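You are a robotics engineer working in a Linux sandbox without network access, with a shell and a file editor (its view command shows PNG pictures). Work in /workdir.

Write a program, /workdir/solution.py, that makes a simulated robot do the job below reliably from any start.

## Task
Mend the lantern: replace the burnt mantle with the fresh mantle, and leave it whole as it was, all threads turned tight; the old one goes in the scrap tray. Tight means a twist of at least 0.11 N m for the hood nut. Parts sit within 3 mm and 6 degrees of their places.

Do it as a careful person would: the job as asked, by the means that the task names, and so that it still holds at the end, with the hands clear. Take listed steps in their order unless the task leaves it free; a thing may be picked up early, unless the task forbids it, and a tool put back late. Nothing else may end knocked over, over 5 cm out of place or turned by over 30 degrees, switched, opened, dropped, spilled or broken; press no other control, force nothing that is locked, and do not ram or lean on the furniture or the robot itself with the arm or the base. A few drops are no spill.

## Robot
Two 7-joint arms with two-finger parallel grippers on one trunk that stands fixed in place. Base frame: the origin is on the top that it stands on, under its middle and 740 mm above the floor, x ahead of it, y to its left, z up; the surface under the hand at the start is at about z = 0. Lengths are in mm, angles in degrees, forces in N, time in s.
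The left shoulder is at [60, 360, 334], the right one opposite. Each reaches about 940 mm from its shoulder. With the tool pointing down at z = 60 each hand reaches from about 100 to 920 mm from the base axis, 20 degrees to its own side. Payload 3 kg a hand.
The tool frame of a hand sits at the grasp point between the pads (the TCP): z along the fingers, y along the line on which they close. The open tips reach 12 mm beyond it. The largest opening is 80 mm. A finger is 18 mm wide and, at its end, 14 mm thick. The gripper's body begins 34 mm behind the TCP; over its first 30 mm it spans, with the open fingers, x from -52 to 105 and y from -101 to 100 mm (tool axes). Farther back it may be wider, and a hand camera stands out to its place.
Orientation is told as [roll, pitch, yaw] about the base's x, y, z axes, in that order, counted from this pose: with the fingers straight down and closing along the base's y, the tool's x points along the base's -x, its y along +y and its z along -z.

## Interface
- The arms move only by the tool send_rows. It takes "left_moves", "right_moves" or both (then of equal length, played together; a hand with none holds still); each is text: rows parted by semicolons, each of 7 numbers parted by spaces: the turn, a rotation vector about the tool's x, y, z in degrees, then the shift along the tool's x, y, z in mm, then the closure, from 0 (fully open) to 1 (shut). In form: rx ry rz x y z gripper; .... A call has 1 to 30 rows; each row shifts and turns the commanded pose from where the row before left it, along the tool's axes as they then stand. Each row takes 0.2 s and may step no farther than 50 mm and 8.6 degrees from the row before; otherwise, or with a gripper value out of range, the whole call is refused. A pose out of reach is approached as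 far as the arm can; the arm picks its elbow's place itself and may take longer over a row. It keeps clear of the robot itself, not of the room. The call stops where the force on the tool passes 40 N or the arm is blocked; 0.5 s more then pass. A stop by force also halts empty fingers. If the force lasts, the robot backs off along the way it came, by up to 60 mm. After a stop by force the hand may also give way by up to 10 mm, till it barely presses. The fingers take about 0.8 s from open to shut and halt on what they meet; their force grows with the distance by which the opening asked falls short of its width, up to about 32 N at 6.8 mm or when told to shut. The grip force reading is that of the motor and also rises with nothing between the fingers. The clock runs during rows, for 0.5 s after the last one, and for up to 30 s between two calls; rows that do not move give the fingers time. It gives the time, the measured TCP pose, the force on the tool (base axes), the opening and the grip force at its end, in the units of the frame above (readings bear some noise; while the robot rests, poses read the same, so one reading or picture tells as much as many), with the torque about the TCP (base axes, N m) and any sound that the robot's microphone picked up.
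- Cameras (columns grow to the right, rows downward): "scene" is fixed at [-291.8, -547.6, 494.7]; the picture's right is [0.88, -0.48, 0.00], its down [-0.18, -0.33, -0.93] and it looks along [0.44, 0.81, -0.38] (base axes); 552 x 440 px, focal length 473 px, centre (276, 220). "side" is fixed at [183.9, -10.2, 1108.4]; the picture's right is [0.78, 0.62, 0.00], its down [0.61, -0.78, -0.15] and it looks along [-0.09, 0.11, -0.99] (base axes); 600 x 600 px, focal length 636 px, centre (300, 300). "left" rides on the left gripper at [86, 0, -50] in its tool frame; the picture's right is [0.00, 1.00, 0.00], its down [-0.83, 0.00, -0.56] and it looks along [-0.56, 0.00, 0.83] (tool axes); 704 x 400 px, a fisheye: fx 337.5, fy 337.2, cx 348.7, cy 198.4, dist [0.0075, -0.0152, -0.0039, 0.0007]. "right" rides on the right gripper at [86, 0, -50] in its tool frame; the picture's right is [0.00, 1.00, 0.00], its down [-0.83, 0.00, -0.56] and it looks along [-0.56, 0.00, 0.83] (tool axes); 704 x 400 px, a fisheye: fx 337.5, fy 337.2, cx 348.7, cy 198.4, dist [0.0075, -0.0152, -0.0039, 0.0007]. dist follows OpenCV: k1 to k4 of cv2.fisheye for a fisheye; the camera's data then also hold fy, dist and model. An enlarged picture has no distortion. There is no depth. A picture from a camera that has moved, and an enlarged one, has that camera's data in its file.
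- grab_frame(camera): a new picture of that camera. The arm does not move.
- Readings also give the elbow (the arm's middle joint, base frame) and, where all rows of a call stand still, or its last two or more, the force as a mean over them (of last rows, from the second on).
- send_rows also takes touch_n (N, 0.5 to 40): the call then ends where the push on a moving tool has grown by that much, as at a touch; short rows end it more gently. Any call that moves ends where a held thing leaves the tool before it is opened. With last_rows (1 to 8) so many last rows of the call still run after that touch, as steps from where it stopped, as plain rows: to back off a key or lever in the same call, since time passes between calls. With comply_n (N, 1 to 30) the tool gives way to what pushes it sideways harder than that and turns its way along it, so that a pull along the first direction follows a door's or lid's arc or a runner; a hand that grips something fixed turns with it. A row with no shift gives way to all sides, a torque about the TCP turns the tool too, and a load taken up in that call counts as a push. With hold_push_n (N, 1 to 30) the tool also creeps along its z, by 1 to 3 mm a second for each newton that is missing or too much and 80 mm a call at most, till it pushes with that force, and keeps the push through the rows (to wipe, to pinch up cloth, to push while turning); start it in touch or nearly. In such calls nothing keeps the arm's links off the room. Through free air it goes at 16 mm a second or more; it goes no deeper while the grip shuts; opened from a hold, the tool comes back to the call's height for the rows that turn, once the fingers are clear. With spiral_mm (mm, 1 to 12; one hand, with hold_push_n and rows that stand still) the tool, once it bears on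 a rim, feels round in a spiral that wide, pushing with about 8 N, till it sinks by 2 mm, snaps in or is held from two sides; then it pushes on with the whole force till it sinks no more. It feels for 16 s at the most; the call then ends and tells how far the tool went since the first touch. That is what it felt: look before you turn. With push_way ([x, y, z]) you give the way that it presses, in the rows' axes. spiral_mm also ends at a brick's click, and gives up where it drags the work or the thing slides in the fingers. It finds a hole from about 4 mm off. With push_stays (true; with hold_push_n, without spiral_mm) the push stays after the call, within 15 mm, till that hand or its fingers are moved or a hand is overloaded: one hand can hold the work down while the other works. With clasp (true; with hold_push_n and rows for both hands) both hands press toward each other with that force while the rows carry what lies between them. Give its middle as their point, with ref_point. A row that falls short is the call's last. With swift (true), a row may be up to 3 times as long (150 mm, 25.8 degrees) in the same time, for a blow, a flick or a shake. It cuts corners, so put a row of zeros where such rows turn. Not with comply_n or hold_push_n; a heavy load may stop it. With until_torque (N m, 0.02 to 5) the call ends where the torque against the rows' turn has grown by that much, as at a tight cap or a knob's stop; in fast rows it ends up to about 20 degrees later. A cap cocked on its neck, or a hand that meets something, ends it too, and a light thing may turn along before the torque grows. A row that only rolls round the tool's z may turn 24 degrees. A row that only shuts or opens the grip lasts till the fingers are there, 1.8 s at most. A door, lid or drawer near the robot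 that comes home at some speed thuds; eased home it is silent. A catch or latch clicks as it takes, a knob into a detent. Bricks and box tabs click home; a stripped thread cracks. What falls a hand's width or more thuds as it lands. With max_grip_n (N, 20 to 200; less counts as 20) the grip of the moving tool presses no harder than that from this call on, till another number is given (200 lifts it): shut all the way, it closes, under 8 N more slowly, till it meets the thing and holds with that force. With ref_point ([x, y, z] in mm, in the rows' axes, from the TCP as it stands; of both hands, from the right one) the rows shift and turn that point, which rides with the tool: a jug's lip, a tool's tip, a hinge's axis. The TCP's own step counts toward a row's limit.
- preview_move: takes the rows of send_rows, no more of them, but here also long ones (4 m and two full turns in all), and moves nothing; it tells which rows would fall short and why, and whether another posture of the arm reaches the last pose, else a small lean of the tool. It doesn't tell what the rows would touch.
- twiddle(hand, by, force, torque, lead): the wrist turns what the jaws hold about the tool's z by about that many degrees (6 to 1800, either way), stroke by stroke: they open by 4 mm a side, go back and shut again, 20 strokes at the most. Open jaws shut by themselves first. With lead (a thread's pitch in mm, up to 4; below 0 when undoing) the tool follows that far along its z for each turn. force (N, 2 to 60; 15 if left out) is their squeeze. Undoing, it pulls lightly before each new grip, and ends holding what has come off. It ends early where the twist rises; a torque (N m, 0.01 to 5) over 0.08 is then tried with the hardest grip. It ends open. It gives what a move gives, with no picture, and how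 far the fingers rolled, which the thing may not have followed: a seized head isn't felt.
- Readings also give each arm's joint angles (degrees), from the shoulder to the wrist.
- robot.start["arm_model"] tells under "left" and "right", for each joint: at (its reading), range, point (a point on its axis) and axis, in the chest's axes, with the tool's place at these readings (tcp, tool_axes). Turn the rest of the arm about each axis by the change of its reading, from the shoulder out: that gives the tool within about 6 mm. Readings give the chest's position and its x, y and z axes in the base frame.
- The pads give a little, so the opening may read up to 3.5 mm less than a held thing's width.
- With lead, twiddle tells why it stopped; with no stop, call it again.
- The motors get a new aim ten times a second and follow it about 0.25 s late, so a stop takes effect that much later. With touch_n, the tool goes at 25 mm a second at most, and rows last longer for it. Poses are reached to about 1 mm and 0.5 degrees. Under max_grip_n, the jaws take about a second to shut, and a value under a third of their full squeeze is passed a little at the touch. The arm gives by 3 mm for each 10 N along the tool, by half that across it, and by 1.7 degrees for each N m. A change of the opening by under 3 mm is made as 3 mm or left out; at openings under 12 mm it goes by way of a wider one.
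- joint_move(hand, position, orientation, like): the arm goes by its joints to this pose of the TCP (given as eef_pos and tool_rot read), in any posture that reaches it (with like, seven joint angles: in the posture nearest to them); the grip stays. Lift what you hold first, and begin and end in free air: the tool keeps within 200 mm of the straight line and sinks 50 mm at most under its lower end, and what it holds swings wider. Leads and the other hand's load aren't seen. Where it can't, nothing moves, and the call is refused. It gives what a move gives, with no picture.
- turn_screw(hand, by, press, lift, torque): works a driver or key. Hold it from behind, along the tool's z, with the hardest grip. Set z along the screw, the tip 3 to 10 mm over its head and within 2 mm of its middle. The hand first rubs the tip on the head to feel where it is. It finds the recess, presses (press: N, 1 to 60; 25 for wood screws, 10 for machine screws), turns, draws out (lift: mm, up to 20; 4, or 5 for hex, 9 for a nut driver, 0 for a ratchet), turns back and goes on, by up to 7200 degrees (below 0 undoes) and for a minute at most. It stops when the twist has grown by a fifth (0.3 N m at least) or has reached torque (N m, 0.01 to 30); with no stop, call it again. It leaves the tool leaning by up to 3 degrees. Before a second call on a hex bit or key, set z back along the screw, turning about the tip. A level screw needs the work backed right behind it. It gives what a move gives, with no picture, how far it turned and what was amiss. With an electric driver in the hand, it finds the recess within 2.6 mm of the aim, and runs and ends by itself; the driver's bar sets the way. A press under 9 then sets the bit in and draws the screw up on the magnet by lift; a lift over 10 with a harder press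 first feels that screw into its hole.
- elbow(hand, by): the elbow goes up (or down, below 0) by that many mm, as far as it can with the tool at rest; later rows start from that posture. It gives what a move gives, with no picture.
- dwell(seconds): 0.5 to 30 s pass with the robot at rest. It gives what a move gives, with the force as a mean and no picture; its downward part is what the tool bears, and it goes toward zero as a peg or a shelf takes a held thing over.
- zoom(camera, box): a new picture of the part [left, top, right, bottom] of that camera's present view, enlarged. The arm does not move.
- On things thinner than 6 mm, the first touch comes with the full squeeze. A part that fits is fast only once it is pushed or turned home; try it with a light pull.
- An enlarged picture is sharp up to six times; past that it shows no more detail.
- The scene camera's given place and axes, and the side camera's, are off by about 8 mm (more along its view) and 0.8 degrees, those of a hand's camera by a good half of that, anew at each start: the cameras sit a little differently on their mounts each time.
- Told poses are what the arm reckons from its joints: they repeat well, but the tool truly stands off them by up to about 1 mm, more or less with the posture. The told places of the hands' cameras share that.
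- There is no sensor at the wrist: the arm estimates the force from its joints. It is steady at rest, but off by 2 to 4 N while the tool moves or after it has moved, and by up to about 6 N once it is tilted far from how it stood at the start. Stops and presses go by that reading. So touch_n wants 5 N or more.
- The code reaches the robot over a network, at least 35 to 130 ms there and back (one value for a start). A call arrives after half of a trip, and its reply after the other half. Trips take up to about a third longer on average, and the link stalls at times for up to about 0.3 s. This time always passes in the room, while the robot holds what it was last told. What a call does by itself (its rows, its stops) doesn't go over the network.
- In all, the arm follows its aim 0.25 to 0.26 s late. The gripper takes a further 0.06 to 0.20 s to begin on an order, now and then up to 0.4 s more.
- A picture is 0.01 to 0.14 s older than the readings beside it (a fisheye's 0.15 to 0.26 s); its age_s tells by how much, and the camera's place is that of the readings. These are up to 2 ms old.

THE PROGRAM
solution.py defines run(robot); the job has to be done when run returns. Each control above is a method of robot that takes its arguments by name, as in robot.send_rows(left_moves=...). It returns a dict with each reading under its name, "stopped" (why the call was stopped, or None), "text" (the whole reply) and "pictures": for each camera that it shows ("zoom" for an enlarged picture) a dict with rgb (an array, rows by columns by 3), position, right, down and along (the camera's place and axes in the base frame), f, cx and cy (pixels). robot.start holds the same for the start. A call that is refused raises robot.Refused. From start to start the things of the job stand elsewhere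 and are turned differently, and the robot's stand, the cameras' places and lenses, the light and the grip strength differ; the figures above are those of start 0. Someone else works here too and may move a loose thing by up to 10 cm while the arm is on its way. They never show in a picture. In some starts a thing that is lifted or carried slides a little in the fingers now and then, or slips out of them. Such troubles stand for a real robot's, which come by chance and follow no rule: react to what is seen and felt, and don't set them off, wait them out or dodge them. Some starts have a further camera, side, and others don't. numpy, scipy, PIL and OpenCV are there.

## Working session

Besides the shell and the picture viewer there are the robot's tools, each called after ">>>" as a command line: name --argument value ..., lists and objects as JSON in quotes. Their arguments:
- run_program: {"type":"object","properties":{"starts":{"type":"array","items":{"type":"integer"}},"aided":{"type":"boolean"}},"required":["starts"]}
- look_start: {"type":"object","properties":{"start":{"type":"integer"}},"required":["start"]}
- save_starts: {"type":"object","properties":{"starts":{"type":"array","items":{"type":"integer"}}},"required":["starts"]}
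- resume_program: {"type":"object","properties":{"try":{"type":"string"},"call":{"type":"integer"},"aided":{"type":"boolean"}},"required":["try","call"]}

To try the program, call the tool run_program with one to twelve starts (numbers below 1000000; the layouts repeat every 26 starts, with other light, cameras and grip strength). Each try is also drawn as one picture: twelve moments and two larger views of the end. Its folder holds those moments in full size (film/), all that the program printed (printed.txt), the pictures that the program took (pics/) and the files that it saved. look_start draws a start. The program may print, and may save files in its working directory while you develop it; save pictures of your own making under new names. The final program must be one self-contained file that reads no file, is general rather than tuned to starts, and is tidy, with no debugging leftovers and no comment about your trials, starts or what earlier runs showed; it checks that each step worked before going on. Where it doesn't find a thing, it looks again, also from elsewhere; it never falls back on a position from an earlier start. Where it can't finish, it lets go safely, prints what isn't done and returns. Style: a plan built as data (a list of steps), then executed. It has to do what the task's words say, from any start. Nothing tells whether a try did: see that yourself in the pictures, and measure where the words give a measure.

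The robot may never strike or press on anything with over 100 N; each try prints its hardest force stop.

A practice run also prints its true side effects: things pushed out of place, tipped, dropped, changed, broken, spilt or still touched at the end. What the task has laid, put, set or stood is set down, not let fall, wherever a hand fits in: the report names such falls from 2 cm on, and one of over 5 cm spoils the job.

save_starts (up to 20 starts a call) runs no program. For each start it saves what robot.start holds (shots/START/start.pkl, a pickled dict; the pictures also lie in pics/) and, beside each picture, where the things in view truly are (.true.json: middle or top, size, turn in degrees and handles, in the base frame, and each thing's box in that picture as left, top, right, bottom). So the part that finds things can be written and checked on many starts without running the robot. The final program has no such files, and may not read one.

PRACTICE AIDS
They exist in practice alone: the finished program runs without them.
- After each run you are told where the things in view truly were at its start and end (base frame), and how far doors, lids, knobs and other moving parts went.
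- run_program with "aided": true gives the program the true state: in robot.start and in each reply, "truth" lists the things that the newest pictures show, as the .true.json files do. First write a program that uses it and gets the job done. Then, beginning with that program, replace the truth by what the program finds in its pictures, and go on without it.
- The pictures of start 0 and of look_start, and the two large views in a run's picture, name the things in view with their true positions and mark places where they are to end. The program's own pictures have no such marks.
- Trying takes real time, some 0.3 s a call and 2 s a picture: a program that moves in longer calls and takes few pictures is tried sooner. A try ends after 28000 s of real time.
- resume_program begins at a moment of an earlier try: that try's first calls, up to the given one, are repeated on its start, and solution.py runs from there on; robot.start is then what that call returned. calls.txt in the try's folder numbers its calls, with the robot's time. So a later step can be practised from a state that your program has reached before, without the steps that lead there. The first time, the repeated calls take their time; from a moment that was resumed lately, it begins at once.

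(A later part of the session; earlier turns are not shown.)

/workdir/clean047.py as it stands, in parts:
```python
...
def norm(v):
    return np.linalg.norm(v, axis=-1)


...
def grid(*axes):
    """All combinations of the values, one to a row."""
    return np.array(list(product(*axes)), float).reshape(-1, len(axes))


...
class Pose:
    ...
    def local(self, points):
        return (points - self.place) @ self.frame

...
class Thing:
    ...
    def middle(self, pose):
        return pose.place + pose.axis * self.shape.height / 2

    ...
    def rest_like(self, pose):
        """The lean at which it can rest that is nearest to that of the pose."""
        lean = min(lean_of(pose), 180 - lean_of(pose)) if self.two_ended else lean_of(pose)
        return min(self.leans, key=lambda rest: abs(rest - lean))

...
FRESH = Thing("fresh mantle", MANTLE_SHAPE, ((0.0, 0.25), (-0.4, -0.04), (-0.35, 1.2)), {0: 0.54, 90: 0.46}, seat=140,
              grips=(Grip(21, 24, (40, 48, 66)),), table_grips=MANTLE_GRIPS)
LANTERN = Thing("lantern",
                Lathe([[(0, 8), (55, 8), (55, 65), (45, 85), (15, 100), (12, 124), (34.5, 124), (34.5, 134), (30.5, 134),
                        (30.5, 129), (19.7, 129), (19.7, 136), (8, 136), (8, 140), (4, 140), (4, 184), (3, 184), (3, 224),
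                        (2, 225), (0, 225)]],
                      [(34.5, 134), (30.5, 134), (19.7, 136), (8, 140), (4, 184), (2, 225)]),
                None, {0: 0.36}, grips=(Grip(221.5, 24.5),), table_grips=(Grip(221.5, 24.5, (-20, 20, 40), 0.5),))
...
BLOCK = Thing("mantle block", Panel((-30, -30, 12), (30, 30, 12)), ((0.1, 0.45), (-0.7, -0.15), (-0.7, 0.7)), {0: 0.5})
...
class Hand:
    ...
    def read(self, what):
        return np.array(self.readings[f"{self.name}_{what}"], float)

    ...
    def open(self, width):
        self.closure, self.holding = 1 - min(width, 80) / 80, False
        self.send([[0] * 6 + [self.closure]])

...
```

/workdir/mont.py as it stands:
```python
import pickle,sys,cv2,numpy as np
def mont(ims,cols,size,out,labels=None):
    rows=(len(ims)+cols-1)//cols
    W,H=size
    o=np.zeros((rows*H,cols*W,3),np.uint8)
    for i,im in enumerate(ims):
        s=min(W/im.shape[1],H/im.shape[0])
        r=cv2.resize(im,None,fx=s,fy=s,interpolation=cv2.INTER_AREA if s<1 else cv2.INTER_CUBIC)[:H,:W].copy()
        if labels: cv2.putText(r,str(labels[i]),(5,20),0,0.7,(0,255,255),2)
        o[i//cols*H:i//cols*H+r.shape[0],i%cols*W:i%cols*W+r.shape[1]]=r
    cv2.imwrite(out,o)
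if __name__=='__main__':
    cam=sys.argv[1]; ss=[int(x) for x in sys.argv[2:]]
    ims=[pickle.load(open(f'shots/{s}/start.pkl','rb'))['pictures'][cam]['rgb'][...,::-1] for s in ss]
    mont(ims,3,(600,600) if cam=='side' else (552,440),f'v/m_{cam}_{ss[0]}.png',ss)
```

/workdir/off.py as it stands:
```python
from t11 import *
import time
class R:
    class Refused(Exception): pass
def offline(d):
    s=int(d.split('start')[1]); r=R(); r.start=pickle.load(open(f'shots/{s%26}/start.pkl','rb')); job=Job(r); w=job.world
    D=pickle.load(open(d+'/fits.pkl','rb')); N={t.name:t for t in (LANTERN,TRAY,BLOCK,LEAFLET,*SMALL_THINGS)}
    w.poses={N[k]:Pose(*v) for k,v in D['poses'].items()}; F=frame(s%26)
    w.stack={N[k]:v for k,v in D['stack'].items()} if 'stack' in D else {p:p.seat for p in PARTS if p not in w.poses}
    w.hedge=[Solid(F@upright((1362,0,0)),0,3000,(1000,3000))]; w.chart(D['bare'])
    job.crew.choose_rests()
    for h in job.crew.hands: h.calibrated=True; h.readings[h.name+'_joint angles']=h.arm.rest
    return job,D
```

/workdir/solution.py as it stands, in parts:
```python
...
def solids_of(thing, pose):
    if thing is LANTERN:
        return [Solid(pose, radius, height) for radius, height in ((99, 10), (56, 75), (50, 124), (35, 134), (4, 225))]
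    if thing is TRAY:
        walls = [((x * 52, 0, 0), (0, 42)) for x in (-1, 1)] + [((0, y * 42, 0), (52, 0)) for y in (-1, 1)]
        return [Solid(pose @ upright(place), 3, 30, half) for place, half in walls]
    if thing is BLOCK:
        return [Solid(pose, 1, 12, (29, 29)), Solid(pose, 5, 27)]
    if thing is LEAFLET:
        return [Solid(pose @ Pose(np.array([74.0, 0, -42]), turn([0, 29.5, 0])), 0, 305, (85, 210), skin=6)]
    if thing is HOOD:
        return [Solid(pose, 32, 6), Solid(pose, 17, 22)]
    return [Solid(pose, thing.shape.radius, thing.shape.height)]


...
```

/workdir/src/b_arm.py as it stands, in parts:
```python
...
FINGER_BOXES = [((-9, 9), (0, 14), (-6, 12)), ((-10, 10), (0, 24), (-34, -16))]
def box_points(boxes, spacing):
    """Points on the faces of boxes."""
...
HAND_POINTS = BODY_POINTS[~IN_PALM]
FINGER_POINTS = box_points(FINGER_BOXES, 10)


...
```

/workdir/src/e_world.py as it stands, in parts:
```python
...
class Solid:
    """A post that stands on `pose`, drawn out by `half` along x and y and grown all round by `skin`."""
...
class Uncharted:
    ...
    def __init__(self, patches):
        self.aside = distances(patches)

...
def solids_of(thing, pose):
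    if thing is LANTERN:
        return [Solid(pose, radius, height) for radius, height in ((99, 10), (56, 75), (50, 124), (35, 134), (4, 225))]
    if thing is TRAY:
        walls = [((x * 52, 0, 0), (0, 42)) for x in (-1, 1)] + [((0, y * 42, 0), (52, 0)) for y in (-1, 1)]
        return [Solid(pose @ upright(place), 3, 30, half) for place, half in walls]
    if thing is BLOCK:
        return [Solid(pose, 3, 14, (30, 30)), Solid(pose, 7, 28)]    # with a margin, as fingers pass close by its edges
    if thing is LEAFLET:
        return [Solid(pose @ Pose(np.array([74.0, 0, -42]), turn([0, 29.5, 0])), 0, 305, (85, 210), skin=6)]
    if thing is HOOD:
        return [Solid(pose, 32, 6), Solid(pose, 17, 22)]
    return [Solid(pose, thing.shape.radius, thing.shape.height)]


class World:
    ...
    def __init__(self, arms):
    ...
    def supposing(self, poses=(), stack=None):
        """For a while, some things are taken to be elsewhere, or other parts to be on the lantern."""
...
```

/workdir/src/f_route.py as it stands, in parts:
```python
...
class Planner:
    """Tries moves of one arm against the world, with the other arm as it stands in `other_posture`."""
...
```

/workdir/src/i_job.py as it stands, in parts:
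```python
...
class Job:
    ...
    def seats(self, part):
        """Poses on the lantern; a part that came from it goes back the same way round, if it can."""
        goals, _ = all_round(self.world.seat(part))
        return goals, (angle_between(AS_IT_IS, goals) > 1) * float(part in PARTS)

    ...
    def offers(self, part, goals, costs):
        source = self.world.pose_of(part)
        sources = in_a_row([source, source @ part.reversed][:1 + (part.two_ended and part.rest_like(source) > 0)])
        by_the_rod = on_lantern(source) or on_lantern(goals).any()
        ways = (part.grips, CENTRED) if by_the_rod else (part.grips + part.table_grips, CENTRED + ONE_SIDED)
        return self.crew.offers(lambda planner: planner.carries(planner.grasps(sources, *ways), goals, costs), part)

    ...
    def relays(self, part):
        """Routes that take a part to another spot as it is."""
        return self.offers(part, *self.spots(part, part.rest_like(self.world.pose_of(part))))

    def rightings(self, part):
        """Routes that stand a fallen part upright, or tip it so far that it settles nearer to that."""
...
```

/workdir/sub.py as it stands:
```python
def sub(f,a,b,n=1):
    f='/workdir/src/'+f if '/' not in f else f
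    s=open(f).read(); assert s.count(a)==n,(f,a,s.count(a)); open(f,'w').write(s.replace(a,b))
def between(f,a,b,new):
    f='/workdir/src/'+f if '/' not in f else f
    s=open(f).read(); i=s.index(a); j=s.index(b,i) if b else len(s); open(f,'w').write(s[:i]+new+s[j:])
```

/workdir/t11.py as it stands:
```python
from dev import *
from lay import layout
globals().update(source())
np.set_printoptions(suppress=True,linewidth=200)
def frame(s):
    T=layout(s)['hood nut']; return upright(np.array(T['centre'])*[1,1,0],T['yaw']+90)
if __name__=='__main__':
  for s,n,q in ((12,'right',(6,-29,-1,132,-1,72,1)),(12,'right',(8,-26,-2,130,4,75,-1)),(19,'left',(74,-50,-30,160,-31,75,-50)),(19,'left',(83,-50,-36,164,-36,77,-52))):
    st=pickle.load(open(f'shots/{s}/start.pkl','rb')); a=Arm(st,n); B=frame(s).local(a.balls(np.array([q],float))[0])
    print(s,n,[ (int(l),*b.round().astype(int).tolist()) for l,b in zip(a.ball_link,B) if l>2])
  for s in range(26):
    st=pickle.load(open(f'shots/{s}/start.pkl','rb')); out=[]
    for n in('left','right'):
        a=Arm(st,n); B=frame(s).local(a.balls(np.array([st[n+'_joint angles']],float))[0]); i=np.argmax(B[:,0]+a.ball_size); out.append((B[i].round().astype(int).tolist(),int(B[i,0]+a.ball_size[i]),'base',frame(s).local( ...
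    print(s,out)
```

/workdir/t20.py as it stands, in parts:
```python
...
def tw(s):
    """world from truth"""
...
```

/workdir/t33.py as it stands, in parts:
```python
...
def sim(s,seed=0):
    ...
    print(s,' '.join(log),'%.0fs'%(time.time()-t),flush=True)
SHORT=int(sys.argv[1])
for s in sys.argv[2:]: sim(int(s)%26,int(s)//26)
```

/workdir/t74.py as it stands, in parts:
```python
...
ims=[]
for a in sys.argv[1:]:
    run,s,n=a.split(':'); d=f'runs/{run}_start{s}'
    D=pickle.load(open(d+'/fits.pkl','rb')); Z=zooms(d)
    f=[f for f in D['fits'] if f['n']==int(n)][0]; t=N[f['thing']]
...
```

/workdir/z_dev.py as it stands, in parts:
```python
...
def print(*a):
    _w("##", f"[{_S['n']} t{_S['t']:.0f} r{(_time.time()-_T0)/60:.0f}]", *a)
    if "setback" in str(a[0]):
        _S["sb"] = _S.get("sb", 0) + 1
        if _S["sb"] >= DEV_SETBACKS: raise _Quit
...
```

```bash
cd /workdir && pkill -f t33.py; head -20 why.py; sed -n 12,20p t20.py; python3 - <<'EOF'
from t20 import *
for s in range(26):
    w=tw(s).world; b=w.poses[BLOCK]; m=FRESH.middle(w.poses[FRESH]); l=np.abs(b.local(m))[:2]
    print(s,'mantle',np.round(m[:2]),'lean',FRESH.rest_like(w.poses[FRESH]),'to block edge %.0f'%norm(np.maximum(l-30,0)),'block',np.round(b.place[:2]),'lantern',np.round(w.poses[LANTERN].place[:2]))
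EOF
```

```text
from off import *
_p=Route.passing
def passing(self,rooms):
    out=_p(self,rooms)
    if VERB[0]: print('     %d->%d'%(len(self.cost),len(out.cost)),'ok by column',(rooms>ROOM_AT_WORK[:rooms.shape[1]]).sum(0).tolist(),end=';')
    return out
VERB=[1]; Route.passing=passing
def near(P,q):
    a=P.arm; B=a.balls(q[None])[0]; H=a.tool(q[None])[0].carry(HAND_POINTS); out=[]
    for i,s in enumerate(P.solids):
        g=s.gaps(B)-a.ball_size; j=g.argmin() if 0 else np.flatnonzero(a.ball_link>1)[g[a.ball_link>1].argmin()]; at=getattr(s,'pose',AS_IT_IS).place.round().astype(int).tolist()
        out+=[(round(g[j]),'ball%d/l%d'%(j,a.ball_link[j]),i,at),(round(s.gaps(H).min()),'hand',i,at)]
    own=(3,5,6,7,8) if a.name=='left' else (4,9,10,11,12)
    return sorted(o for o in out if not(o[2] in own and o[1].endswith('l2')))[:3]
    w.poses[LEAFLET]=lf@upright((-101,0,0)); w.hedge=[Solid(F@upright((1362,0,0)),0,3000,(1000,3000))]
    loc=F.local(MAP_CELLS); bare=(loc[...,0]<520)&(loc[...,0]>-290)&(np.abs(loc[...,1])<630)&(w.footprint_gaps(MAP_CELLS)>10)
    w.chart(bare|(norm(MAP_CELLS-F.place)<125)); w.uncharted.aside[:]=999; job.crew.choose_rests()
    for h in job.crew.hands: h.calibrated=True; h.readings[h.name+'_joint angles']=h.arm.rest
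    return job
def best(of): return ' '.join('%s%.1f'%(n[0],min(r.cost for h,r in of if h.name==n)) for n in('left','right') if any(h.name==n for h,r in of)) or '--'
if __name__=='__main__':
  for s in map(int,sys.argv[1:]):
    job=tw(s); w=job.world; t=time.time(); nut=in_a_row([w.pose_of(NUT)])
0 mantle [ 82. 239.] lean 0 to block edge 68 block [180. 250.] lantern [190.  50.]
1 mantle [223. 303.] lean 0 to block edge 26 block [180. 250.] lantern [190.  50.]
2 mantle [205. 295.] lean 90 to block edge 25 block [224. 347.] lantern [190. 150.]
3 mantle [233. 333.] lean 0 to block edge 58 block [180. 250.] lantern [190.  50.]
4 mantle [124. 184.] lean 0 to block edge 158 block [304. 262.] lantern [170. 113.]
5 mantle [ 217. -249.] lean 0 to block edge 27 block [ 170. -300.] lantern [ 160. -100.]
6 mantle [223. 131.] lean 0 to block edge 51 block [230.  50.] lantern [ 240. -150.]
7 mantle [ 90. 174.] lean 0 to block edge 158 block [180. 350.] lantern [190. 150.]
8 mantle [ 199. -296.] lean 0 to block edge 55 block [ 120. -350.] lantern [ 110. -150.]
9 mantle [ 228. -469.] lean 0 to block edge 48 block [ 170. -400.] lantern [ 160. -200.]
10 mantle [139. 139.] lean 0 to block edge 60 block [180.  50.] lantern [ 190. -150.]
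11 mantle [249. 262.] lean 0 to block edge 39 block [180. 250.] lantern [190.  50.]
12 mantle [153. 254.] lean 0 to block edge 24 block [130. 200.] lantern [140.   0.]
13 mantle [289. 180.] lean 0 to block edge 89 block [180. 250.] lantern [190.  50.]
14 mantle [ 243. -217.] lean 0 to block edge 43 block [ 170. -200.] lantern [160.   0.]
15 mantle [232.  66.] lean 0 to block edge 58 block [180. 150.] lantern [190. -50.]
16 mantle [188. 304.] lean 0 to block edge 16 block [180. 350.] lantern [190. 150.]
17 mantle [209. 302.] lean 0 to block edge 22 block [180. 250.] lantern [190.  50.]
18 mantle [299. 343.] lean 0 to block edge 47 block [230. 400.] lantern [240. 200.]
19 mantle [164.  35.] lean 90 to block edge 11 block [120.  22.] lantern [254. 170.]
20 mantle [163.  80.] lean 0 to block edge 37 block [230.  50.] lantern [ 240. -150.]
21 mantle [230. 273.] lean 0 to block edge 51 block [180. 350.] lantern [190. 150.]
22 mantle [ 128. -215.] lean 0 to block edge 56 block [ 170. -300.] lantern [ 160. -100.]
23 mantle [153. -96.] lean 0 to block edge 81 block [230.   0.] lantern [ 240. -200.]
24 mantle [276. 337.] lean 0 to block edge 37 block [230. 400.] lantern [240. 200.]
25 mantle [ 333. -167.] lean 90 to block edge 168 block [ 170. -300.] lantern [ 160. -100.]
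```

```bash
cd /workdir && head -20 off.py; cat > t81.py <<'EOF'
# variants of block/finger model: fraction of direct/relay routes on tight layouts
from t20 import *
import off,sys
G=Planner.__init__.__globals__
_so=G['solids_of']; FP=G['FINGER_POINTS']
def variant(v):
    blk={'A':(1,12,29,5,27),'B':(1,12,29,5,27),'C':(1,13,30,6,27),'D':(3,14,30,7,28)}[v]
    G['solids_of']=lambda t,p:[Solid(p,blk[0],blk[1],(blk[2],)*2),Solid(p,blk[3],blk[4])] if t is BLOCK else _so(t,p)
    G['FINGER_POINTS']=np.r_[FP,grid((-9,9),[14],(-3,0,6,9)),grid((-9,9),(3.5,10.5),[12]),grid((-4.5,4.5),[14],[12])] if v in 'BC' else FP
for s in map(int,sys.argv[1:]):
    out=[]
    for v in 'ABCD':
        variant(v); o=[]
        for seed in range(2):
            job=tw(s); w=job.world; w.random=np.random.default_rng(seed)
            with w.supposing(stack={}): d=job.offers(FRESH,*job.seats(FRESH))
            r=job.rightings(FRESH) or job.relays(FRESH)
            o.append('%s/%s'%tuple('%.1f'%x[0][1].cost if x else '--' for x in (d,r)))
        out.append(v+' '+' '.join(o))
    print(s,' | '.join(out),flush=True)
EOF
export OMP_NUM_THREADS=1; (timeout 500 python3 t81.py 0 2 12 1 > /tmp/a1.txt 2>&1 &) ; timeout 500 python3 t81.py 16 17 5 11 18 > /tmp/a2.txt 2>&1; sleep 20; cat /tmp/a1.txt /tmp/a2.txt
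```

```text
from t11 import *
import time
class R:
    class Refused(Exception): pass
def offline(d):
    s=int(d.split('start')[1]); r=R(); r.start=pickle.load(open(f'shots/{s%26}/start.pkl','rb')); job=Job(r); w=job.world
    D=pickle.load(open(d+'/fits.pkl','rb')); N={t.name:t for t in (LANTERN,TRAY,BLOCK,LEAFLET,*SMALL_THINGS)}
    w.poses={N[k]:Pose(*v) for k,v in D['poses'].items()}; F=frame(s%26)
    w.stack={N[k]:v for k,v in D['stack'].items()} if 'stack' in D else {p:p.seat for p in PARTS if p not in w.poses}
    w.hedge=[Solid(F@upright((1362,0,0)),0,3000,(1000,3000))]; w.chart(D['bare'])
    job.crew.choose_rests()
    for h in job.crew.hands: h.calibrated=True; h.readings[h.name+'_joint angles']=h.arm.rest
    return job,D
0 A --/11.4 --/-- | B --/11.4 --/-- | C --/-- --/-- | D --/11.1 --/--
2 A --/-- --/-- | B --/-- --/-- | C --/-- --/-- | D --/-- --/--
12 A 4.9/2.9 4.9/2.9 | B 5.5/2.9 5.5/2.9 | C --/3.1 --/3.1 | D --/3.1 --/3.1
1 A 2.8/2.1 2.8/2.1 | B 2.9/2.1 2.8/2.1 | C 2.9/2.1 2.9/2.1 | D 2.9/2.1 2.9/2.2
16 A --/-- --/-- | B --/-- --/-- | C --/10.3 --/-- | D --/-- --/--
17 A 3.7/2.5 3.7/2.5 | B 4.0/2.5 4.0/2.5 | C 4.3/2.6 4.2/2.7 | D 4.7/2.7 4.7/2.8
5 A 2.6/1.9 2.6/1.9 | B 2.6/1.9 2.6/1.9 | C 2.6/2.0 2.6/2.0 | D 2.6/2.0 2.6/2.0
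11 A --/2.1 --/2.2 | B --/2.1 --/2.2 | C --/2.2 --/2.2 | D --/2.1 --/2.1
18 A --/4.3 --/4.1 | B --/4.1 --/4.2 | C --/4.3 --/4.1 | D --/4.3 --/4.1
```

```bash
cd /workdir && python3 - <<'EOF'
s=open('t33.py').read(); v=open('t81.py').read()
head=v[v.index('G=Planner'):v.index('for s in map')]
s=s.replace("SHORT=int(sys.argv[1])\nfor s in sys.argv[2:]: sim(int(s)%26,int(s)//26)",head+"SHORT=1\nfor a in sys.argv[1:]:\n    variant(a[0]); print(a,end=' '); sim(int(a[1:])%26,int(a[1:])//26)")
open('t82.py','w').write(s)
EOF
export OMP_NUM_THREADS=1; (timeout 570 python3 t82.py A2 A28 A54 A16 A42 A0 A26 > /tmp/a1.txt 2>&1 &) ; timeout 570 python3 t82.py B2 B28 B54 B16 B42 B0 B26 > /tmp/a2.txt 2>&1; sleep 5; cat /tmp/a1.txt; echo; cat /tmp/a2.txt
```

```text
A2 2 SHIFT-30,-25 fresh:r5.6>350,41 [101s] 101s
A28 2 SHIFT-30,-25 fresh:r5.6>350,41 [105s] 105s
A54 2 SHIFT-30,-25 fresh:r5.6>350,41 [90s] 90s
A16 16 SHIFT117,-42 fresh:r4.0>110,180 [114s] 114s

B2 2 SHIFT-30,-25 fresh:r5.6>350,41 [93s] 93s
B28 2 SHIFT-30,-25 fresh:r5.7>350,41 [110s] 110s
B54 2 SHIFT-30,-25 fresh:r5.6>350,41 [101s] 101s
B16 16 SHIFT117,-42 fresh:r4.3>110,180 [127s] 127s
B42 16 fresh:l10.8>290,570 [21s] 21s
B0 0 fresh:r11.0>260,270 fresh:r1.9>380,60 [37s] 37s
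B26 0 fresh:r10.4>260,270 fresh:r1.9>380,60 [45s] 45s
```

```bash
cd /workdir && pkill -f t82.py; cat > e.py <<'EOF'
from sub import *
sub('e_world.py','''        return [Solid(pose, 3, 14, (30, 30)), Solid(pose, 7, 28)]    # with a margin, as fingers pass close by its edges
''','''        return [Solid(pose, 1, 12, (29, 29)), Solid(pose, 5, 27)]
''')
sub('b_arm.py','''FINGER_POINTS = box_points(FINGER_BOXES, 10)
''','''FINGER_POINTS = np.r_[box_points(FINGER_BOXES, 10), grid((-9, 9), [14], (-3, 0, 6, 9))]    # denser on the tip's outer edges
''')
EOF
python3 e.py; diff -r src_bak047 src | grep -c '^[<>]'; awk 'length>130' src/*.py | wc -l; cat src/*.py > solution.py; python3 -c "exec(open('solution.py').read())" && cp solution.py clean051.py; export OMP_NUM_THREADS=1; (timeout 560 python3 t33.py 1 0 2 4 7 9 12 17 18 > /tmp/a1.txt 2>&1 &) ; timeout 560 python3 t33.py 1 16 19 22 23 11 1 5 > /tmp/a2.txt 2>&1; sleep 45; sort -n /tmp/a1.txt /tmp/a2.txt | cut -c1-150
```

```text
29
0
0 fresh:r11.0>260,270 fresh:r1.9>380,60 [39s] 39s
1 [4s] 4s
2 SHIFT-30,-25 fresh:r5.6>350,41 [123s] 123s
4 SHIFT40,-69 fresh:r2.6>200,240 [61s] 61s
5 [4s] 4s
7 SHIFT117,-42 [42s] 42s
9 SHIFT117,42 [5s] 5s
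11 fresh:r2.2>380,0 [19s] 19s
12 [2s] 2s
16 SHIFT117,-42 fresh:r4.0>110,180 [147s] 147s
17 [3s] 3s
19 fresh:l3.8>269,16 [13s] 13s
22 SHIFT117,42 [31s] 31s
23 fresh:l2.0>350,-60 [21s] 21s
```

>>> run_program --starts '[2626,2627,2628,2629,2630,2631,2632,2633,2634,2635,2636,2637]' --aided false

```text
start 2626: the program ran to its end; ended at 1541 s after 961 calls; force stops 1, the hardest at 40 N; side effects: none; picture: runs/051_start2626/film.png
truly, at the start (base frame, mm): fresh mantle middle [82.0, 239.0, 19.0], turned 140.0 degrees; lantern globe middle [190.0, 50.0, 157.0], turned -90.0 degrees; globe guard middle [190.0, 50.0, 158.0], turned -90.0 degrees; lantern hood middle [190.0, 50.0, 198.0], turned -90.0 degrees; hood nut middle [190.0, 50.0, 216.0], turned -90.0 degrees; burnt mantle middle [190.0, 50.0, 159.0], turned -90.0 degrees; scrap tray inside top [176.0, -145.0, 4.0], turned -67.0 degrees; leaflet middle [403.0, 430.0, 133.0], turned -77.0 degrees
truly, at the end (base frame, mm): fresh mantle middle [192.0, 51.0, 159.0], turned -58.0 degrees; lantern globe middle [192.0, 50.0, 157.0], turned -88.0 degrees; globe guard middle [191.0, 50.0, 158.0], turned -93.0 degrees; lantern hood middle [191.0, 50.0, 198.0], turned -87.0 degrees; hood nut middle [191.0, 51.0, 216.0], turned -56.0 degrees; scrap tray inside top [176.0, -145.0, 4.0], turned -67.0 degrees
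raise the arms
look over the table
calibrate the left camera
calibrate the right camera
find the other things
note where the lantern stands
clear the way for the fresh mantle
  setback: the fresh mantle is not where it was expected
unscrew the nut
take off the nut
take off the hood
take off the guard
take off the globe
put the burnt mantle in the scrap tray
put on the fresh mantle
put on the globe
put on the guard
put on the hood
put on the nut
tighten the nut
  setback: the right arm stopped: stopped in row 1 (right hand): the force on the tool passed its limit at 40 N (the readings are from after the stop); the commanded pose is now the measured one
  its twist rose by 0.12 N m
put the lantern back where it stood
withdraw the hands
the lantern is mended

start 2627: the program ran to its end; ended at 995 s after 674 calls; force stops 0; side effects: none; picture: runs/051_start2627/film.png
truly, at the start (base frame, mm): fresh mantle middle [223.0, 303.0, 19.0], turned 158.0 degrees; lantern globe middle [190.0, 50.0, 157.0], turned -90.0 degrees; globe guard middle [190.0, 50.0, 158.0], turned -90.0 degrees; lantern hood middle [190.0, 50.0, 198.0], turned -90.0 degrees; hood nut middle [190.0, 50.0, 216.0], turned -90.0 degrees; burnt mantle middle [190.0, 50.0, 159.0], turned -90.0 degrees; scrap tray inside top [241.0, -202.0, 4.0], turned -79.0 degrees; leaflet middle [556.0, 349.0, 133.0], turned -79.0 degrees
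truly, at the end (base frame, mm): fresh mantle middle [188.0, 49.0, 159.0], turned 167.0 degrees; lantern globe middle [189.0, 50.0, 157.0], turned -92.0 degrees; globe guard middle [188.0, 50.0, 158.0], turned -96.0 degrees; lantern hood middle [188.0, 50.0, 198.0], turned -90.0 degrees; hood nut middle [189.0, 49.0, 216.0], turned -8.0 degrees; burnt mantle middle [256.0, -198.0, 23.0], turned -111.0 degrees; scrap tray inside top [241.0, -202.0, 4.0], turned -79.0 degrees
raise the arms
look over the table
calibrate the left camera
calibrate the right camera
  setback: joint_move was refused: it found no way there; nothing moved
find the other things
note where the lantern stands
clear the way for the fresh mantle
unscrew the nut
take off the nut
take off the hood
take off the guard
take off the globe
put the burnt mantle in the scrap tray
put on the fresh mantle
put on the globe
put on the guard
put on the hood
put on the nut
tighten the nut
  its twist rose by 0.19 N m
put the lantern back where it stood
withdraw the hands
the lantern is mended

start 2628: the program ran to its end; ended at 1206 s after 825 calls; force stops 0; side effects: none; picture: runs/051_start2628/film.png
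truly, at the start (base frame, mm): fresh mantle middle [205.0, 295.0, 12.0], turned -25.0 degrees; lantern globe middle [190.0, 150.0, 157.0], turned -90.0 degrees; globe guard middle [190.0, 150.0, 158.0], turned -90.0 degrees; lantern hood middle [190.0, 150.0, 198.0], turned -90.0 degrees; hood nut middle [190.0, 150.0, 216.0], turned -90.0 degrees; burnt mantle middle [190.0, 150.0, 159.0], turned -90.0 degrees; scrap tray inside top [182.0, -43.0, 4.0], turned -96.0 degrees; leaflet middle [473.0, 413.0, 133.0], turned -105.0 degrees
truly, at the end (base frame, mm): fresh mantle middle [188.0, 150.0, 159.0], turned -122.0 degrees; lantern globe middle [189.0, 149.0, 157.0], turned -96.0 degrees; globe guard middle [188.0, 149.0, 158.0], turned -90.0 degrees; lantern hood middle [188.0, 151.0, 198.0], turned -93.0 degrees; hood nut middle [189.0, 150.0, 216.0], turned -38.0 degrees; scrap tray inside top [182.0, -42.0, 4.0], turned -96.0 degrees
raise the arms
look over the table
calibrate the left camera
calibrate the right camera
find the other things
note where the lantern stands
clear the way for the fresh mantle
unscrew the nut
take off the nut
take off the hood
take off the guard
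take off the globe
put the burnt mantle in the scrap tray
put on the fresh mantle
put on the globe
put on the guard
put on the hood
put on the nut
tighten the nut
  its twist rose by 0.12 N m
put the lantern back where it stood
withdraw the hands
the lantern is mended

start 2629: the program ran to its end; ended at 1038 s after 690 calls; force stops 0; side effects: none; picture: runs/051_start2629/film.png
truly, at the start (base frame, mm): fresh mantle middle [233.0, 333.0, 19.0], turned -22.0 degrees; lantern globe middle [190.0, 50.0, 157.0], turned -90.0 degrees; globe guard middle [190.0, 50.0, 158.0], turned -90.0 degrees; lantern hood middle [190.0, 50.0, 198.0], turned -90.0 degrees; hood nut middle [190.0, 50.0, 216.0], turned -90.0 degrees; scrap tray inside top [75.0, -184.0, 4.0], turned -102.0 degrees; leaflet middle [494.0, 377.0, 133.0], turned -98.0 degrees
truly, at the end (base frame, mm): fresh mantle middle [195.0, 63.0, 159.0], turned -2.0 degrees; lantern globe middle [195.0, 63.0, 157.0], turned -84.0 degrees; globe guard middle [195.0, 62.0, 158.0], turned -87.0 degrees; lantern hood middle [195.0, 62.0, 198.0], turned -86.0 degrees; hood nut middle [194.0, 62.0, 216.0], turned -34.0 degrees; burnt mantle middle [75.0, -184.0, 23.0], turned -18.0 degrees; scrap tray inside top [75.0, -184.0, 4.0], turned -102.0 degrees
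raise the arms
look over the table
calibrate the left camera
calibrate the right camera
find the other things
note where the lantern stands
clear the way for the fresh mantle
unscrew the nut
take off the nut
take off the hood
take off the guard
take off the globe
put the burnt mantle in the scrap tray
put on the fresh mantle
put on the globe
put on the guard
put on the hood
put on the nut
tighten the nut
  its twist rose by 0.12 N m
put the lantern back where it stood
withdraw the hands
the lantern is mended

start 2630: the program ran to its end; ended at 1198 s after 786 calls; force stops 0; side effects: none; picture: runs/051_start2630/film.png
truly, at the start (base frame, mm): fresh mantle middle [124.0, 184.0, 19.0], turned 54.0 degrees; lantern globe middle [170.0, 113.0, 157.0], turned -135.0 degrees; globe guard middle [170.0, 113.0, 158.0], turned -135.0 degrees; lantern hood middle [170.0, 113.0, 198.0], turned -135.0 degrees; hood nut middle [170.0, 113.0, 216.0], turned -135.0 degrees; burnt mantle middle [170.0, 113.0, 159.0], turned -135.0 degrees; scrap tray inside top [93.0, -116.0, 4.0], turned -145.0 degrees; leaflet middle [549.0, 77.0, 133.0], turned -132.0 degrees
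truly, at the end (base frame, mm): fresh mantle middle [169.0, 114.0, 159.0], turned 127.0 degrees; lantern globe middle [169.0, 113.0, 157.0], turned -90.0 degrees; globe guard middle [169.0, 113.0, 158.0], turned -132.0 degrees; lantern hood middle [169.0, 113.0, 198.0], turned -135.0 degrees; hood nut middle [170.0, 114.0, 216.0], turned -93.0 degrees; burnt mantle middle [93.0, -118.0, 23.0], turned -91.0 degrees; scrap tray inside top [93.0, -116.0, 4.0], turned -145.0 degrees
raise the arms
look over the table
calibrate the left camera
calibrate the right camera
find the other things
note where the lantern stands
clear the way for the fresh mantle
unscrew the nut
take off the nut
take off the hood
take off the guard
take off the globe
put the burnt mantle in the scrap tray
put on the fresh mantle
put on the globe
  setback: the globe is not where it was expected
put on the guard
put on the hood
put on the nut
tighten the nut
  its twist rose by 0.12 N m
put the lantern back where it stood
withdraw the hands
the lantern is mended

start 2631: the program ran to its end; ended at 985 s after 689 calls; force stops 0; side effects: none; picture: runs/051_start2631/film.png
truly, at the start (base frame, mm): fresh mantle middle [217.0, -249.0, 19.0], turned -59.0 degrees; lantern globe middle [160.0, -100.0, 157.0], turned 90.0 degrees; globe guard middle [160.0, -100.0, 158.0], turned 90.0 degrees; lantern hood middle [160.0, -100.0, 198.0], turned 90.0 degrees; hood nut middle [160.0, -100.0, 216.0], turned 90.0 degrees; burnt mantle middle [160.0, -100.0, 159.0], turned 90.0 degrees; scrap tray inside top [164.0, 156.0, 4.0], turned 64.0 degrees
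truly, at the end (base frame, mm): fresh mantle middle [162.0, -103.0, 159.0], turned -69.0 degrees; lantern globe middle [161.0, -103.0, 157.0], turned 89.0 degrees; globe guard middle [161.0, -104.0, 158.0], turned 89.0 degrees; lantern hood middle [161.0, -103.0, 198.0], turned 84.0 degrees; hood nut middle [162.0, -103.0, 216.0], turned 127.0 degrees; burnt mantle middle [175.0, 151.0, 23.0], turned 72.0 degrees; scrap tray inside top [164.0, 156.0, 4.0], turned 64.0 degrees
raise the arms
look over the table
calibrate the left camera
calibrate the right camera
find the other things
note where the lantern stands
clear the way for the fresh mantle
unscrew the nut
take off the nut
take off the hood
take off the guard
take off the globe
put the burnt mantle in the scrap tray
put on the fresh mantle
put on the globe
put on the guard
put on the hood
put on the nut
tighten the nut
  its twist rose by 0.13 N m
put the lantern back where it stood
withdraw the hands
the lantern is mended

start 2632: the program ran to its end; ended at 1044 s after 712 calls; force stops 0; side effects: none; picture: runs/051_start2632/film.png
truly, at the start (base frame, mm): fresh mantle middle [223.0, 131.0, 19.0], turned 150.0 degrees; lantern globe middle [240.0, -150.0, 157.0], turned -90.0 degrees; globe guard middle [240.0, -150.0, 158.0], turned -90.0 degrees; lantern hood middle [240.0, -150.0, 198.0], turned -90.0 degrees; hood nut middle [240.0, -150.0, 216.0], turned -90.0 degrees; burnt mantle middle [240.0, -150.0, 159.0], turned -90.0 degrees; scrap tray inside top [242.0, -403.0, 4.0], turned -54.0 degrees; leaflet middle [559.0, 19.0, 133.0], turned -79.0 degrees
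truly, at the end (base frame, mm): fresh mantle middle [240.0, -151.0, 159.0], turned 148.0 degrees; lantern globe middle [241.0, -151.0, 157.0], turned -89.0 degrees; globe guard middle [241.0, -150.0, 158.0], turned -89.0 degrees; lantern hood middle [240.0, -150.0, 198.0], turned -85.0 degrees; hood nut middle [241.0, -150.0, 216.0], turned -28.0 degrees; burnt mantle middle [252.0, -396.0, 23.0], turned -70.0 degrees; scrap tray inside top [242.0, -403.0, 4.0], turned -54.0 degrees
raise the arms
look over the table
calibrate the left camera
calibrate the right camera
find the other things
note where the lantern stands
clear the way for the fresh mantle
unscrew the nut
take off the nut
take off the hood
take off the guard
take off the globe
put the burnt mantle in the scrap tray
put on the fresh mantle
put on the globe
put on the guard
put on the hood
put on the nut
tighten the nut
  its twist rose by 0.13 N m
put the lantern back where it stood
withdraw the hands
the lantern is mended

start 2633: the program ran to its end; ended at 1165 s after 752 calls; force stops 0; side effects: none; picture: runs/051_start2633/film.png
truly, at the start (base frame, mm): fresh mantle middle [90.0, 174.0, 19.0], turned -29.0 degrees; lantern globe middle [190.0, 150.0, 157.0], turned -90.0 degrees; globe guard middle [190.0, 150.0, 158.0], turned -90.0 degrees; lantern hood middle [190.0, 150.0, 198.0], turned -90.0 degrees; hood nut middle [190.0, 150.0, 216.0], turned -90.0 degrees; burnt mantle middle [190.0, 150.0, 159.0], turned -90.0 degrees; scrap tray inside top [207.0, -72.0, 4.0], turned -54.0 degrees; leaflet middle [458.0, 515.0, 133.0], turned -97.0 degrees
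truly, at the end (base frame, mm): fresh mantle middle [192.0, 158.0, 159.0], turned -16.0 degrees; lantern globe middle [192.0, 158.0, 157.0], turned -89.0 degrees; globe guard middle [191.0, 158.0, 158.0], turned -88.0 degrees; lantern hood middle [192.0, 158.0, 198.0], turned -88.0 degrees; hood nut middle [191.0, 158.0, 216.0], turned -117.0 degrees; burnt mantle middle [218.0, -65.0, 23.0], turned -49.0 degrees; scrap tray inside top [207.0, -72.0, 4.0], turned -54.0 degrees
raise the arms
look over the table
calibrate the left camera
calibrate the right camera
find the other things
note where the lantern stands
clear the way for the fresh mantle
unscrew the nut
take off the nut
take off the hood
take off the guard
take off the globe
put the burnt mantle in the scrap tray
put on the fresh mantle
put on the globe
put on the guard
put on the hood
put on the nut
  setback: the right arm stopped: stopped in row 6 (right hand): the held thing left the tool; the commanded pose is now the measured one
tighten the nut
  its twist rose by 0.12 N m
put the lantern back where it stood
withdraw the hands
the lantern is mended

start 2634: the program ran to its end; ended at 1165 s after 781 calls; force stops 0; side effects: none; picture: runs/051_start2634/film.png
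truly, at the start (base frame, mm): fresh mantle middle [199.0, -296.0, 31.0], turned -108.0 degrees; lantern globe middle [110.0, -150.0, 157.0], turned 90.0 degrees; globe guard middle [110.0, -150.0, 158.0], turned 90.0 degrees; lantern hood middle [110.0, -150.0, 198.0], turned 90.0 degrees; hood nut middle [110.0, -150.0, 216.0], turned 90.0 degrees; burnt mantle middle [110.0, -150.0, 159.0], turned 90.0 degrees; scrap tray inside top [171.0, 101.0, 4.0], turned 119.0 degrees; mantle block middle [181.0, -327.0, 13.0], turned 115.0 degrees
truly, at the end (base frame, mm): fresh mantle middle [110.0, -151.0, 159.0], turned -169.0 degrees; lantern globe middle [110.0, -151.0, 157.0], turned 89.0 degrees; globe guard middle [109.0, -151.0, 158.0], turned 88.0 degrees; lantern hood middle [109.0, -152.0, 198.0], turned 88.0 degrees; hood nut middle [109.0, -152.0, 216.0], turned 111.0 degrees; burnt mantle middle [181.0, 107.0, 23.0], turned 109.0 degrees; scrap tray inside top [171.0, 101.0, 4.0], turned 119.0 degrees
raise the arms
look over the table
calibrate the left camera
calibrate the right camera
find the other things
note where the lantern stands
clear the way for the fresh mantle
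unscrew the nut
take off the nut
take off the hood
take off the guard
take off the globe
put the burnt mantle in the scrap tray
put on the fresh mantle
put on the globe
put on the guard
put on the hood
put on the nut
tighten the nut
  its twist rose by 0.13 N m
put the lantern back where it stood
withdraw the hands
the lantern is mended

start 2635: the program ran to its end; ended at 1160 s after 782 calls; force stops 0; side effects: none; picture: runs/051_start2635/film.png
truly, at the start (base frame, mm): fresh mantle middle [228.0, -469.0, 19.0], turned 72.0 degrees; lantern globe middle [160.0, -200.0, 157.0], turned 90.0 degrees; globe guard middle [160.0, -200.0, 158.0], turned 90.0 degrees; lantern hood middle [160.0, -200.0, 198.0], turned 90.0 degrees; hood nut middle [160.0, -200.0, 216.0], turned 90.0 degrees; burnt mantle middle [160.0, -200.0, 159.0], turned 90.0 degrees; scrap tray inside top [136.0, 2.0, 4.0], turned 88.0 degrees
truly, at the end (base frame, mm): fresh mantle middle [160.0, -203.0, 159.0], turned 69.0 degrees; lantern globe middle [160.0, -202.0, 157.0], turned 165.0 degrees; globe guard middle [161.0, -203.0, 158.0], turned 84.0 degrees; lantern hood middle [160.0, -202.0, 198.0], turned 117.0 degrees; hood nut middle [160.0, -202.0, 216.0], turned 114.0 degrees; burnt mantle middle [148.0, 1.0, 23.0], turned 47.0 degrees; scrap tray inside top [136.0, 2.0, 4.0], turned 88.0 degrees
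raise the arms
look over the table
calibrate the left camera
calibrate the right camera
find the other things
note where the lantern stands
clear the way for the fresh mantle
unscrew the nut
take off the nut
take off the hood
take off the guard
take off the globe
  setback: the left arm stopped: stopped in row 9 (left hand): the held thing left the tool; the commanded pose is now the measured one
put the burnt mantle in the scrap tray
put on the fresh mantle
put on the globe
put on the guard
put on the hood
  setback: the left arm stopped: stopped in row 6 (left hand): the held thing left the tool; the commanded pose is now the measured one
put on the nut
tighten the nut
  its twist rose by 0.12 N m
put the lantern back where it stood
withdraw the hands
the lantern is mended

start 2636: the program ran to its end; ended at 1025 s after 688 calls; force stops 0; side effects: none; picture: runs/051_start2636/film.png
truly, at the start (base frame, mm): fresh mantle middle [139.0, 139.0, 19.0], turned 123.0 degrees; lantern globe middle [190.0, -150.0, 157.0], turned -90.0 degrees; globe guard middle [190.0, -150.0, 158.0], turned -90.0 degrees; lantern hood middle [190.0, -150.0, 198.0], turned -90.0 degrees; hood nut middle [190.0, -150.0, 216.0], turned -90.0 degrees; burnt mantle middle [190.0, -150.0, 159.0], turned -90.0 degrees; scrap tray inside top [282.0, -407.0, 4.0], turned -58.0 degrees; leaflet middle [559.0, 97.0, 133.0], turned -93.0 degrees
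truly, at the end (base frame, mm): fresh mantle middle [192.0, -145.0, 161.0], turned 143.0 degrees; lantern globe middle [190.0, -150.0, 157.0], turned -93.0 degrees; globe guard middle [190.0, -152.0, 158.0], turned -94.0 degrees; lantern hood middle [189.0, -151.0, 198.0], turned -90.0 degrees; hood nut middle [190.0, -151.0, 216.0], turned -65.0 degrees; burnt mantle middle [295.0, -399.0, 23.0], turned -60.0 degrees; scrap tray inside top [282.0, -407.0, 4.0], turned -58.0 degrees
raise the arms
look over the table
calibrate the left camera
calibrate the right camera
find the other things
note where the lantern stands
clear the way for the fresh mantle
unscrew the nut
take off the nut
take off the hood
take off the guard
take off the globe
put the burnt mantle in the scrap tray
put on the fresh mantle
put on the globe
put on the guard
put on the hood
put on the nut
tighten the nut
  its twist rose by 0.16 N m
put the lantern back where it stood
withdraw the hands
the lantern is mended

start 2637: the program ran to its end; ended at 1117 s after 750 calls; force stops 0; side effects: none; picture: runs/051_start2637/film.png
truly, at the start (base frame, mm): fresh mantle middle [249.0, 262.0, 19.0], turned -177.0 degrees; lantern globe middle [190.0, 50.0, 157.0], turned -90.0 degrees; globe guard middle [190.0, 50.0, 158.0], turned -90.0 degrees; lantern hood middle [190.0, 50.0, 198.0], turned -90.0 degrees; hood nut middle [190.0, 50.0, 216.0], turned -90.0 degrees; burnt mantle middle [190.0, 50.0, 159.0], turned -90.0 degrees; scrap tray inside top [200.0, -232.0, 4.0], turned -65.0 degrees; leaflet middle [452.0, 374.0, 133.0], turned -98.0 degrees
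truly, at the end (base frame, mm): fresh mantle middle [192.0, 58.0, 159.0], turned -147.0 degrees; lantern globe middle [193.0, 58.0, 157.0], turned -151.0 degrees; globe guard middle [193.0, 58.0, 158.0], turned -93.0 degrees; lantern hood middle [193.0, 57.0, 198.0], turned -89.0 degrees; hood nut middle [193.0, 57.0, 216.0], turned -29.0 degrees; scrap tray inside top [200.0, -232.0, 4.0], turned -65.0 degrees
raise the arms
look over the table
calibrate the left camera
calibrate the right camera
find the other things
note where the lantern stands
clear the way for the fresh mantle
unscrew the nut
take off the nut
take off the hood
take off the guard
take off the globe
put the burnt mantle in the scrap tray
put on the fresh mantle
put on the globe
  setback: the right arm stopped: stopped in row 5 (right hand): the held thing left the tool; the commanded pose is now the measured one
put on the guard
put on the hood
put on the nut
tighten the nut
  its twist rose by 0.11 N m
put the lantern back where it stood
withdraw the hands
the lantern is mended
```

```bash
cd /workdir && ls runs/051_start2636/pics | grep png | tr '\n' ' ' | tail -c 900; echo; python3 - <<'EOF'
import glob,cv2
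from mont import mont
fs=sorted(glob.glob('runs/051_start2636/pics/*_zoom.png'),key=lambda f:int(f.split('/')[-1].split('_')[0]))
fs=fs[-38:-14]
mont([cv2.imread(f) for f in fs],6,(300,300),'v/a.png',[f.split('/')[-1][:3] for f in fs])
EOF
```

```text
 104_zoom.png 105_zoom.png 106_zoom.png 107_zoom.png 108_zoom.png 109_zoom.png 112_right.png 114_right.png 129_zoom.png 130_zoom.png 187_zoom.png 188_zoom.png 244_zoom.png 245_zoom.png 300_zoom.png 301_zoom.png 310_zoom.png 311_zoom.png 316_zoom.png 323_zoom.png 330_zoom.png 334_zoom.png 341_zoom.png 348_zoom.png 353_zoom.png 361_zoom.png 367_zoom.png 373_zoom.png 380_zoom.png 386_zoom.png 391_zoom.png 398_zoom.png 400_zoom.png 406_zoom.png 414_zoom.png 415_zoom.png 421_zoom.png 423_zoom.png 431_zoom.png 432_zoom.png 438_zoom.png 444_zoom.png 446_zoom.png 453_zoom.png 454_zoom.png 460_zoom.png 466_zoom.png 468_zoom.png 476_zoom.png 483_zoom.png 484_zoom.png 490_zoom.png 497_zoom.png 499_zoom.png 504_zoom.png 505_zoom.png 511_zoom.png 518_zoom.png 520_zoom.png 525_zoom.png 526_zoom.png 533_zoom.png 534_zoom.png 587_zoom.png 588_zoom.png 640_zoom.png 641_zoom.png 737_zoom.png 738_zoom.png 
```

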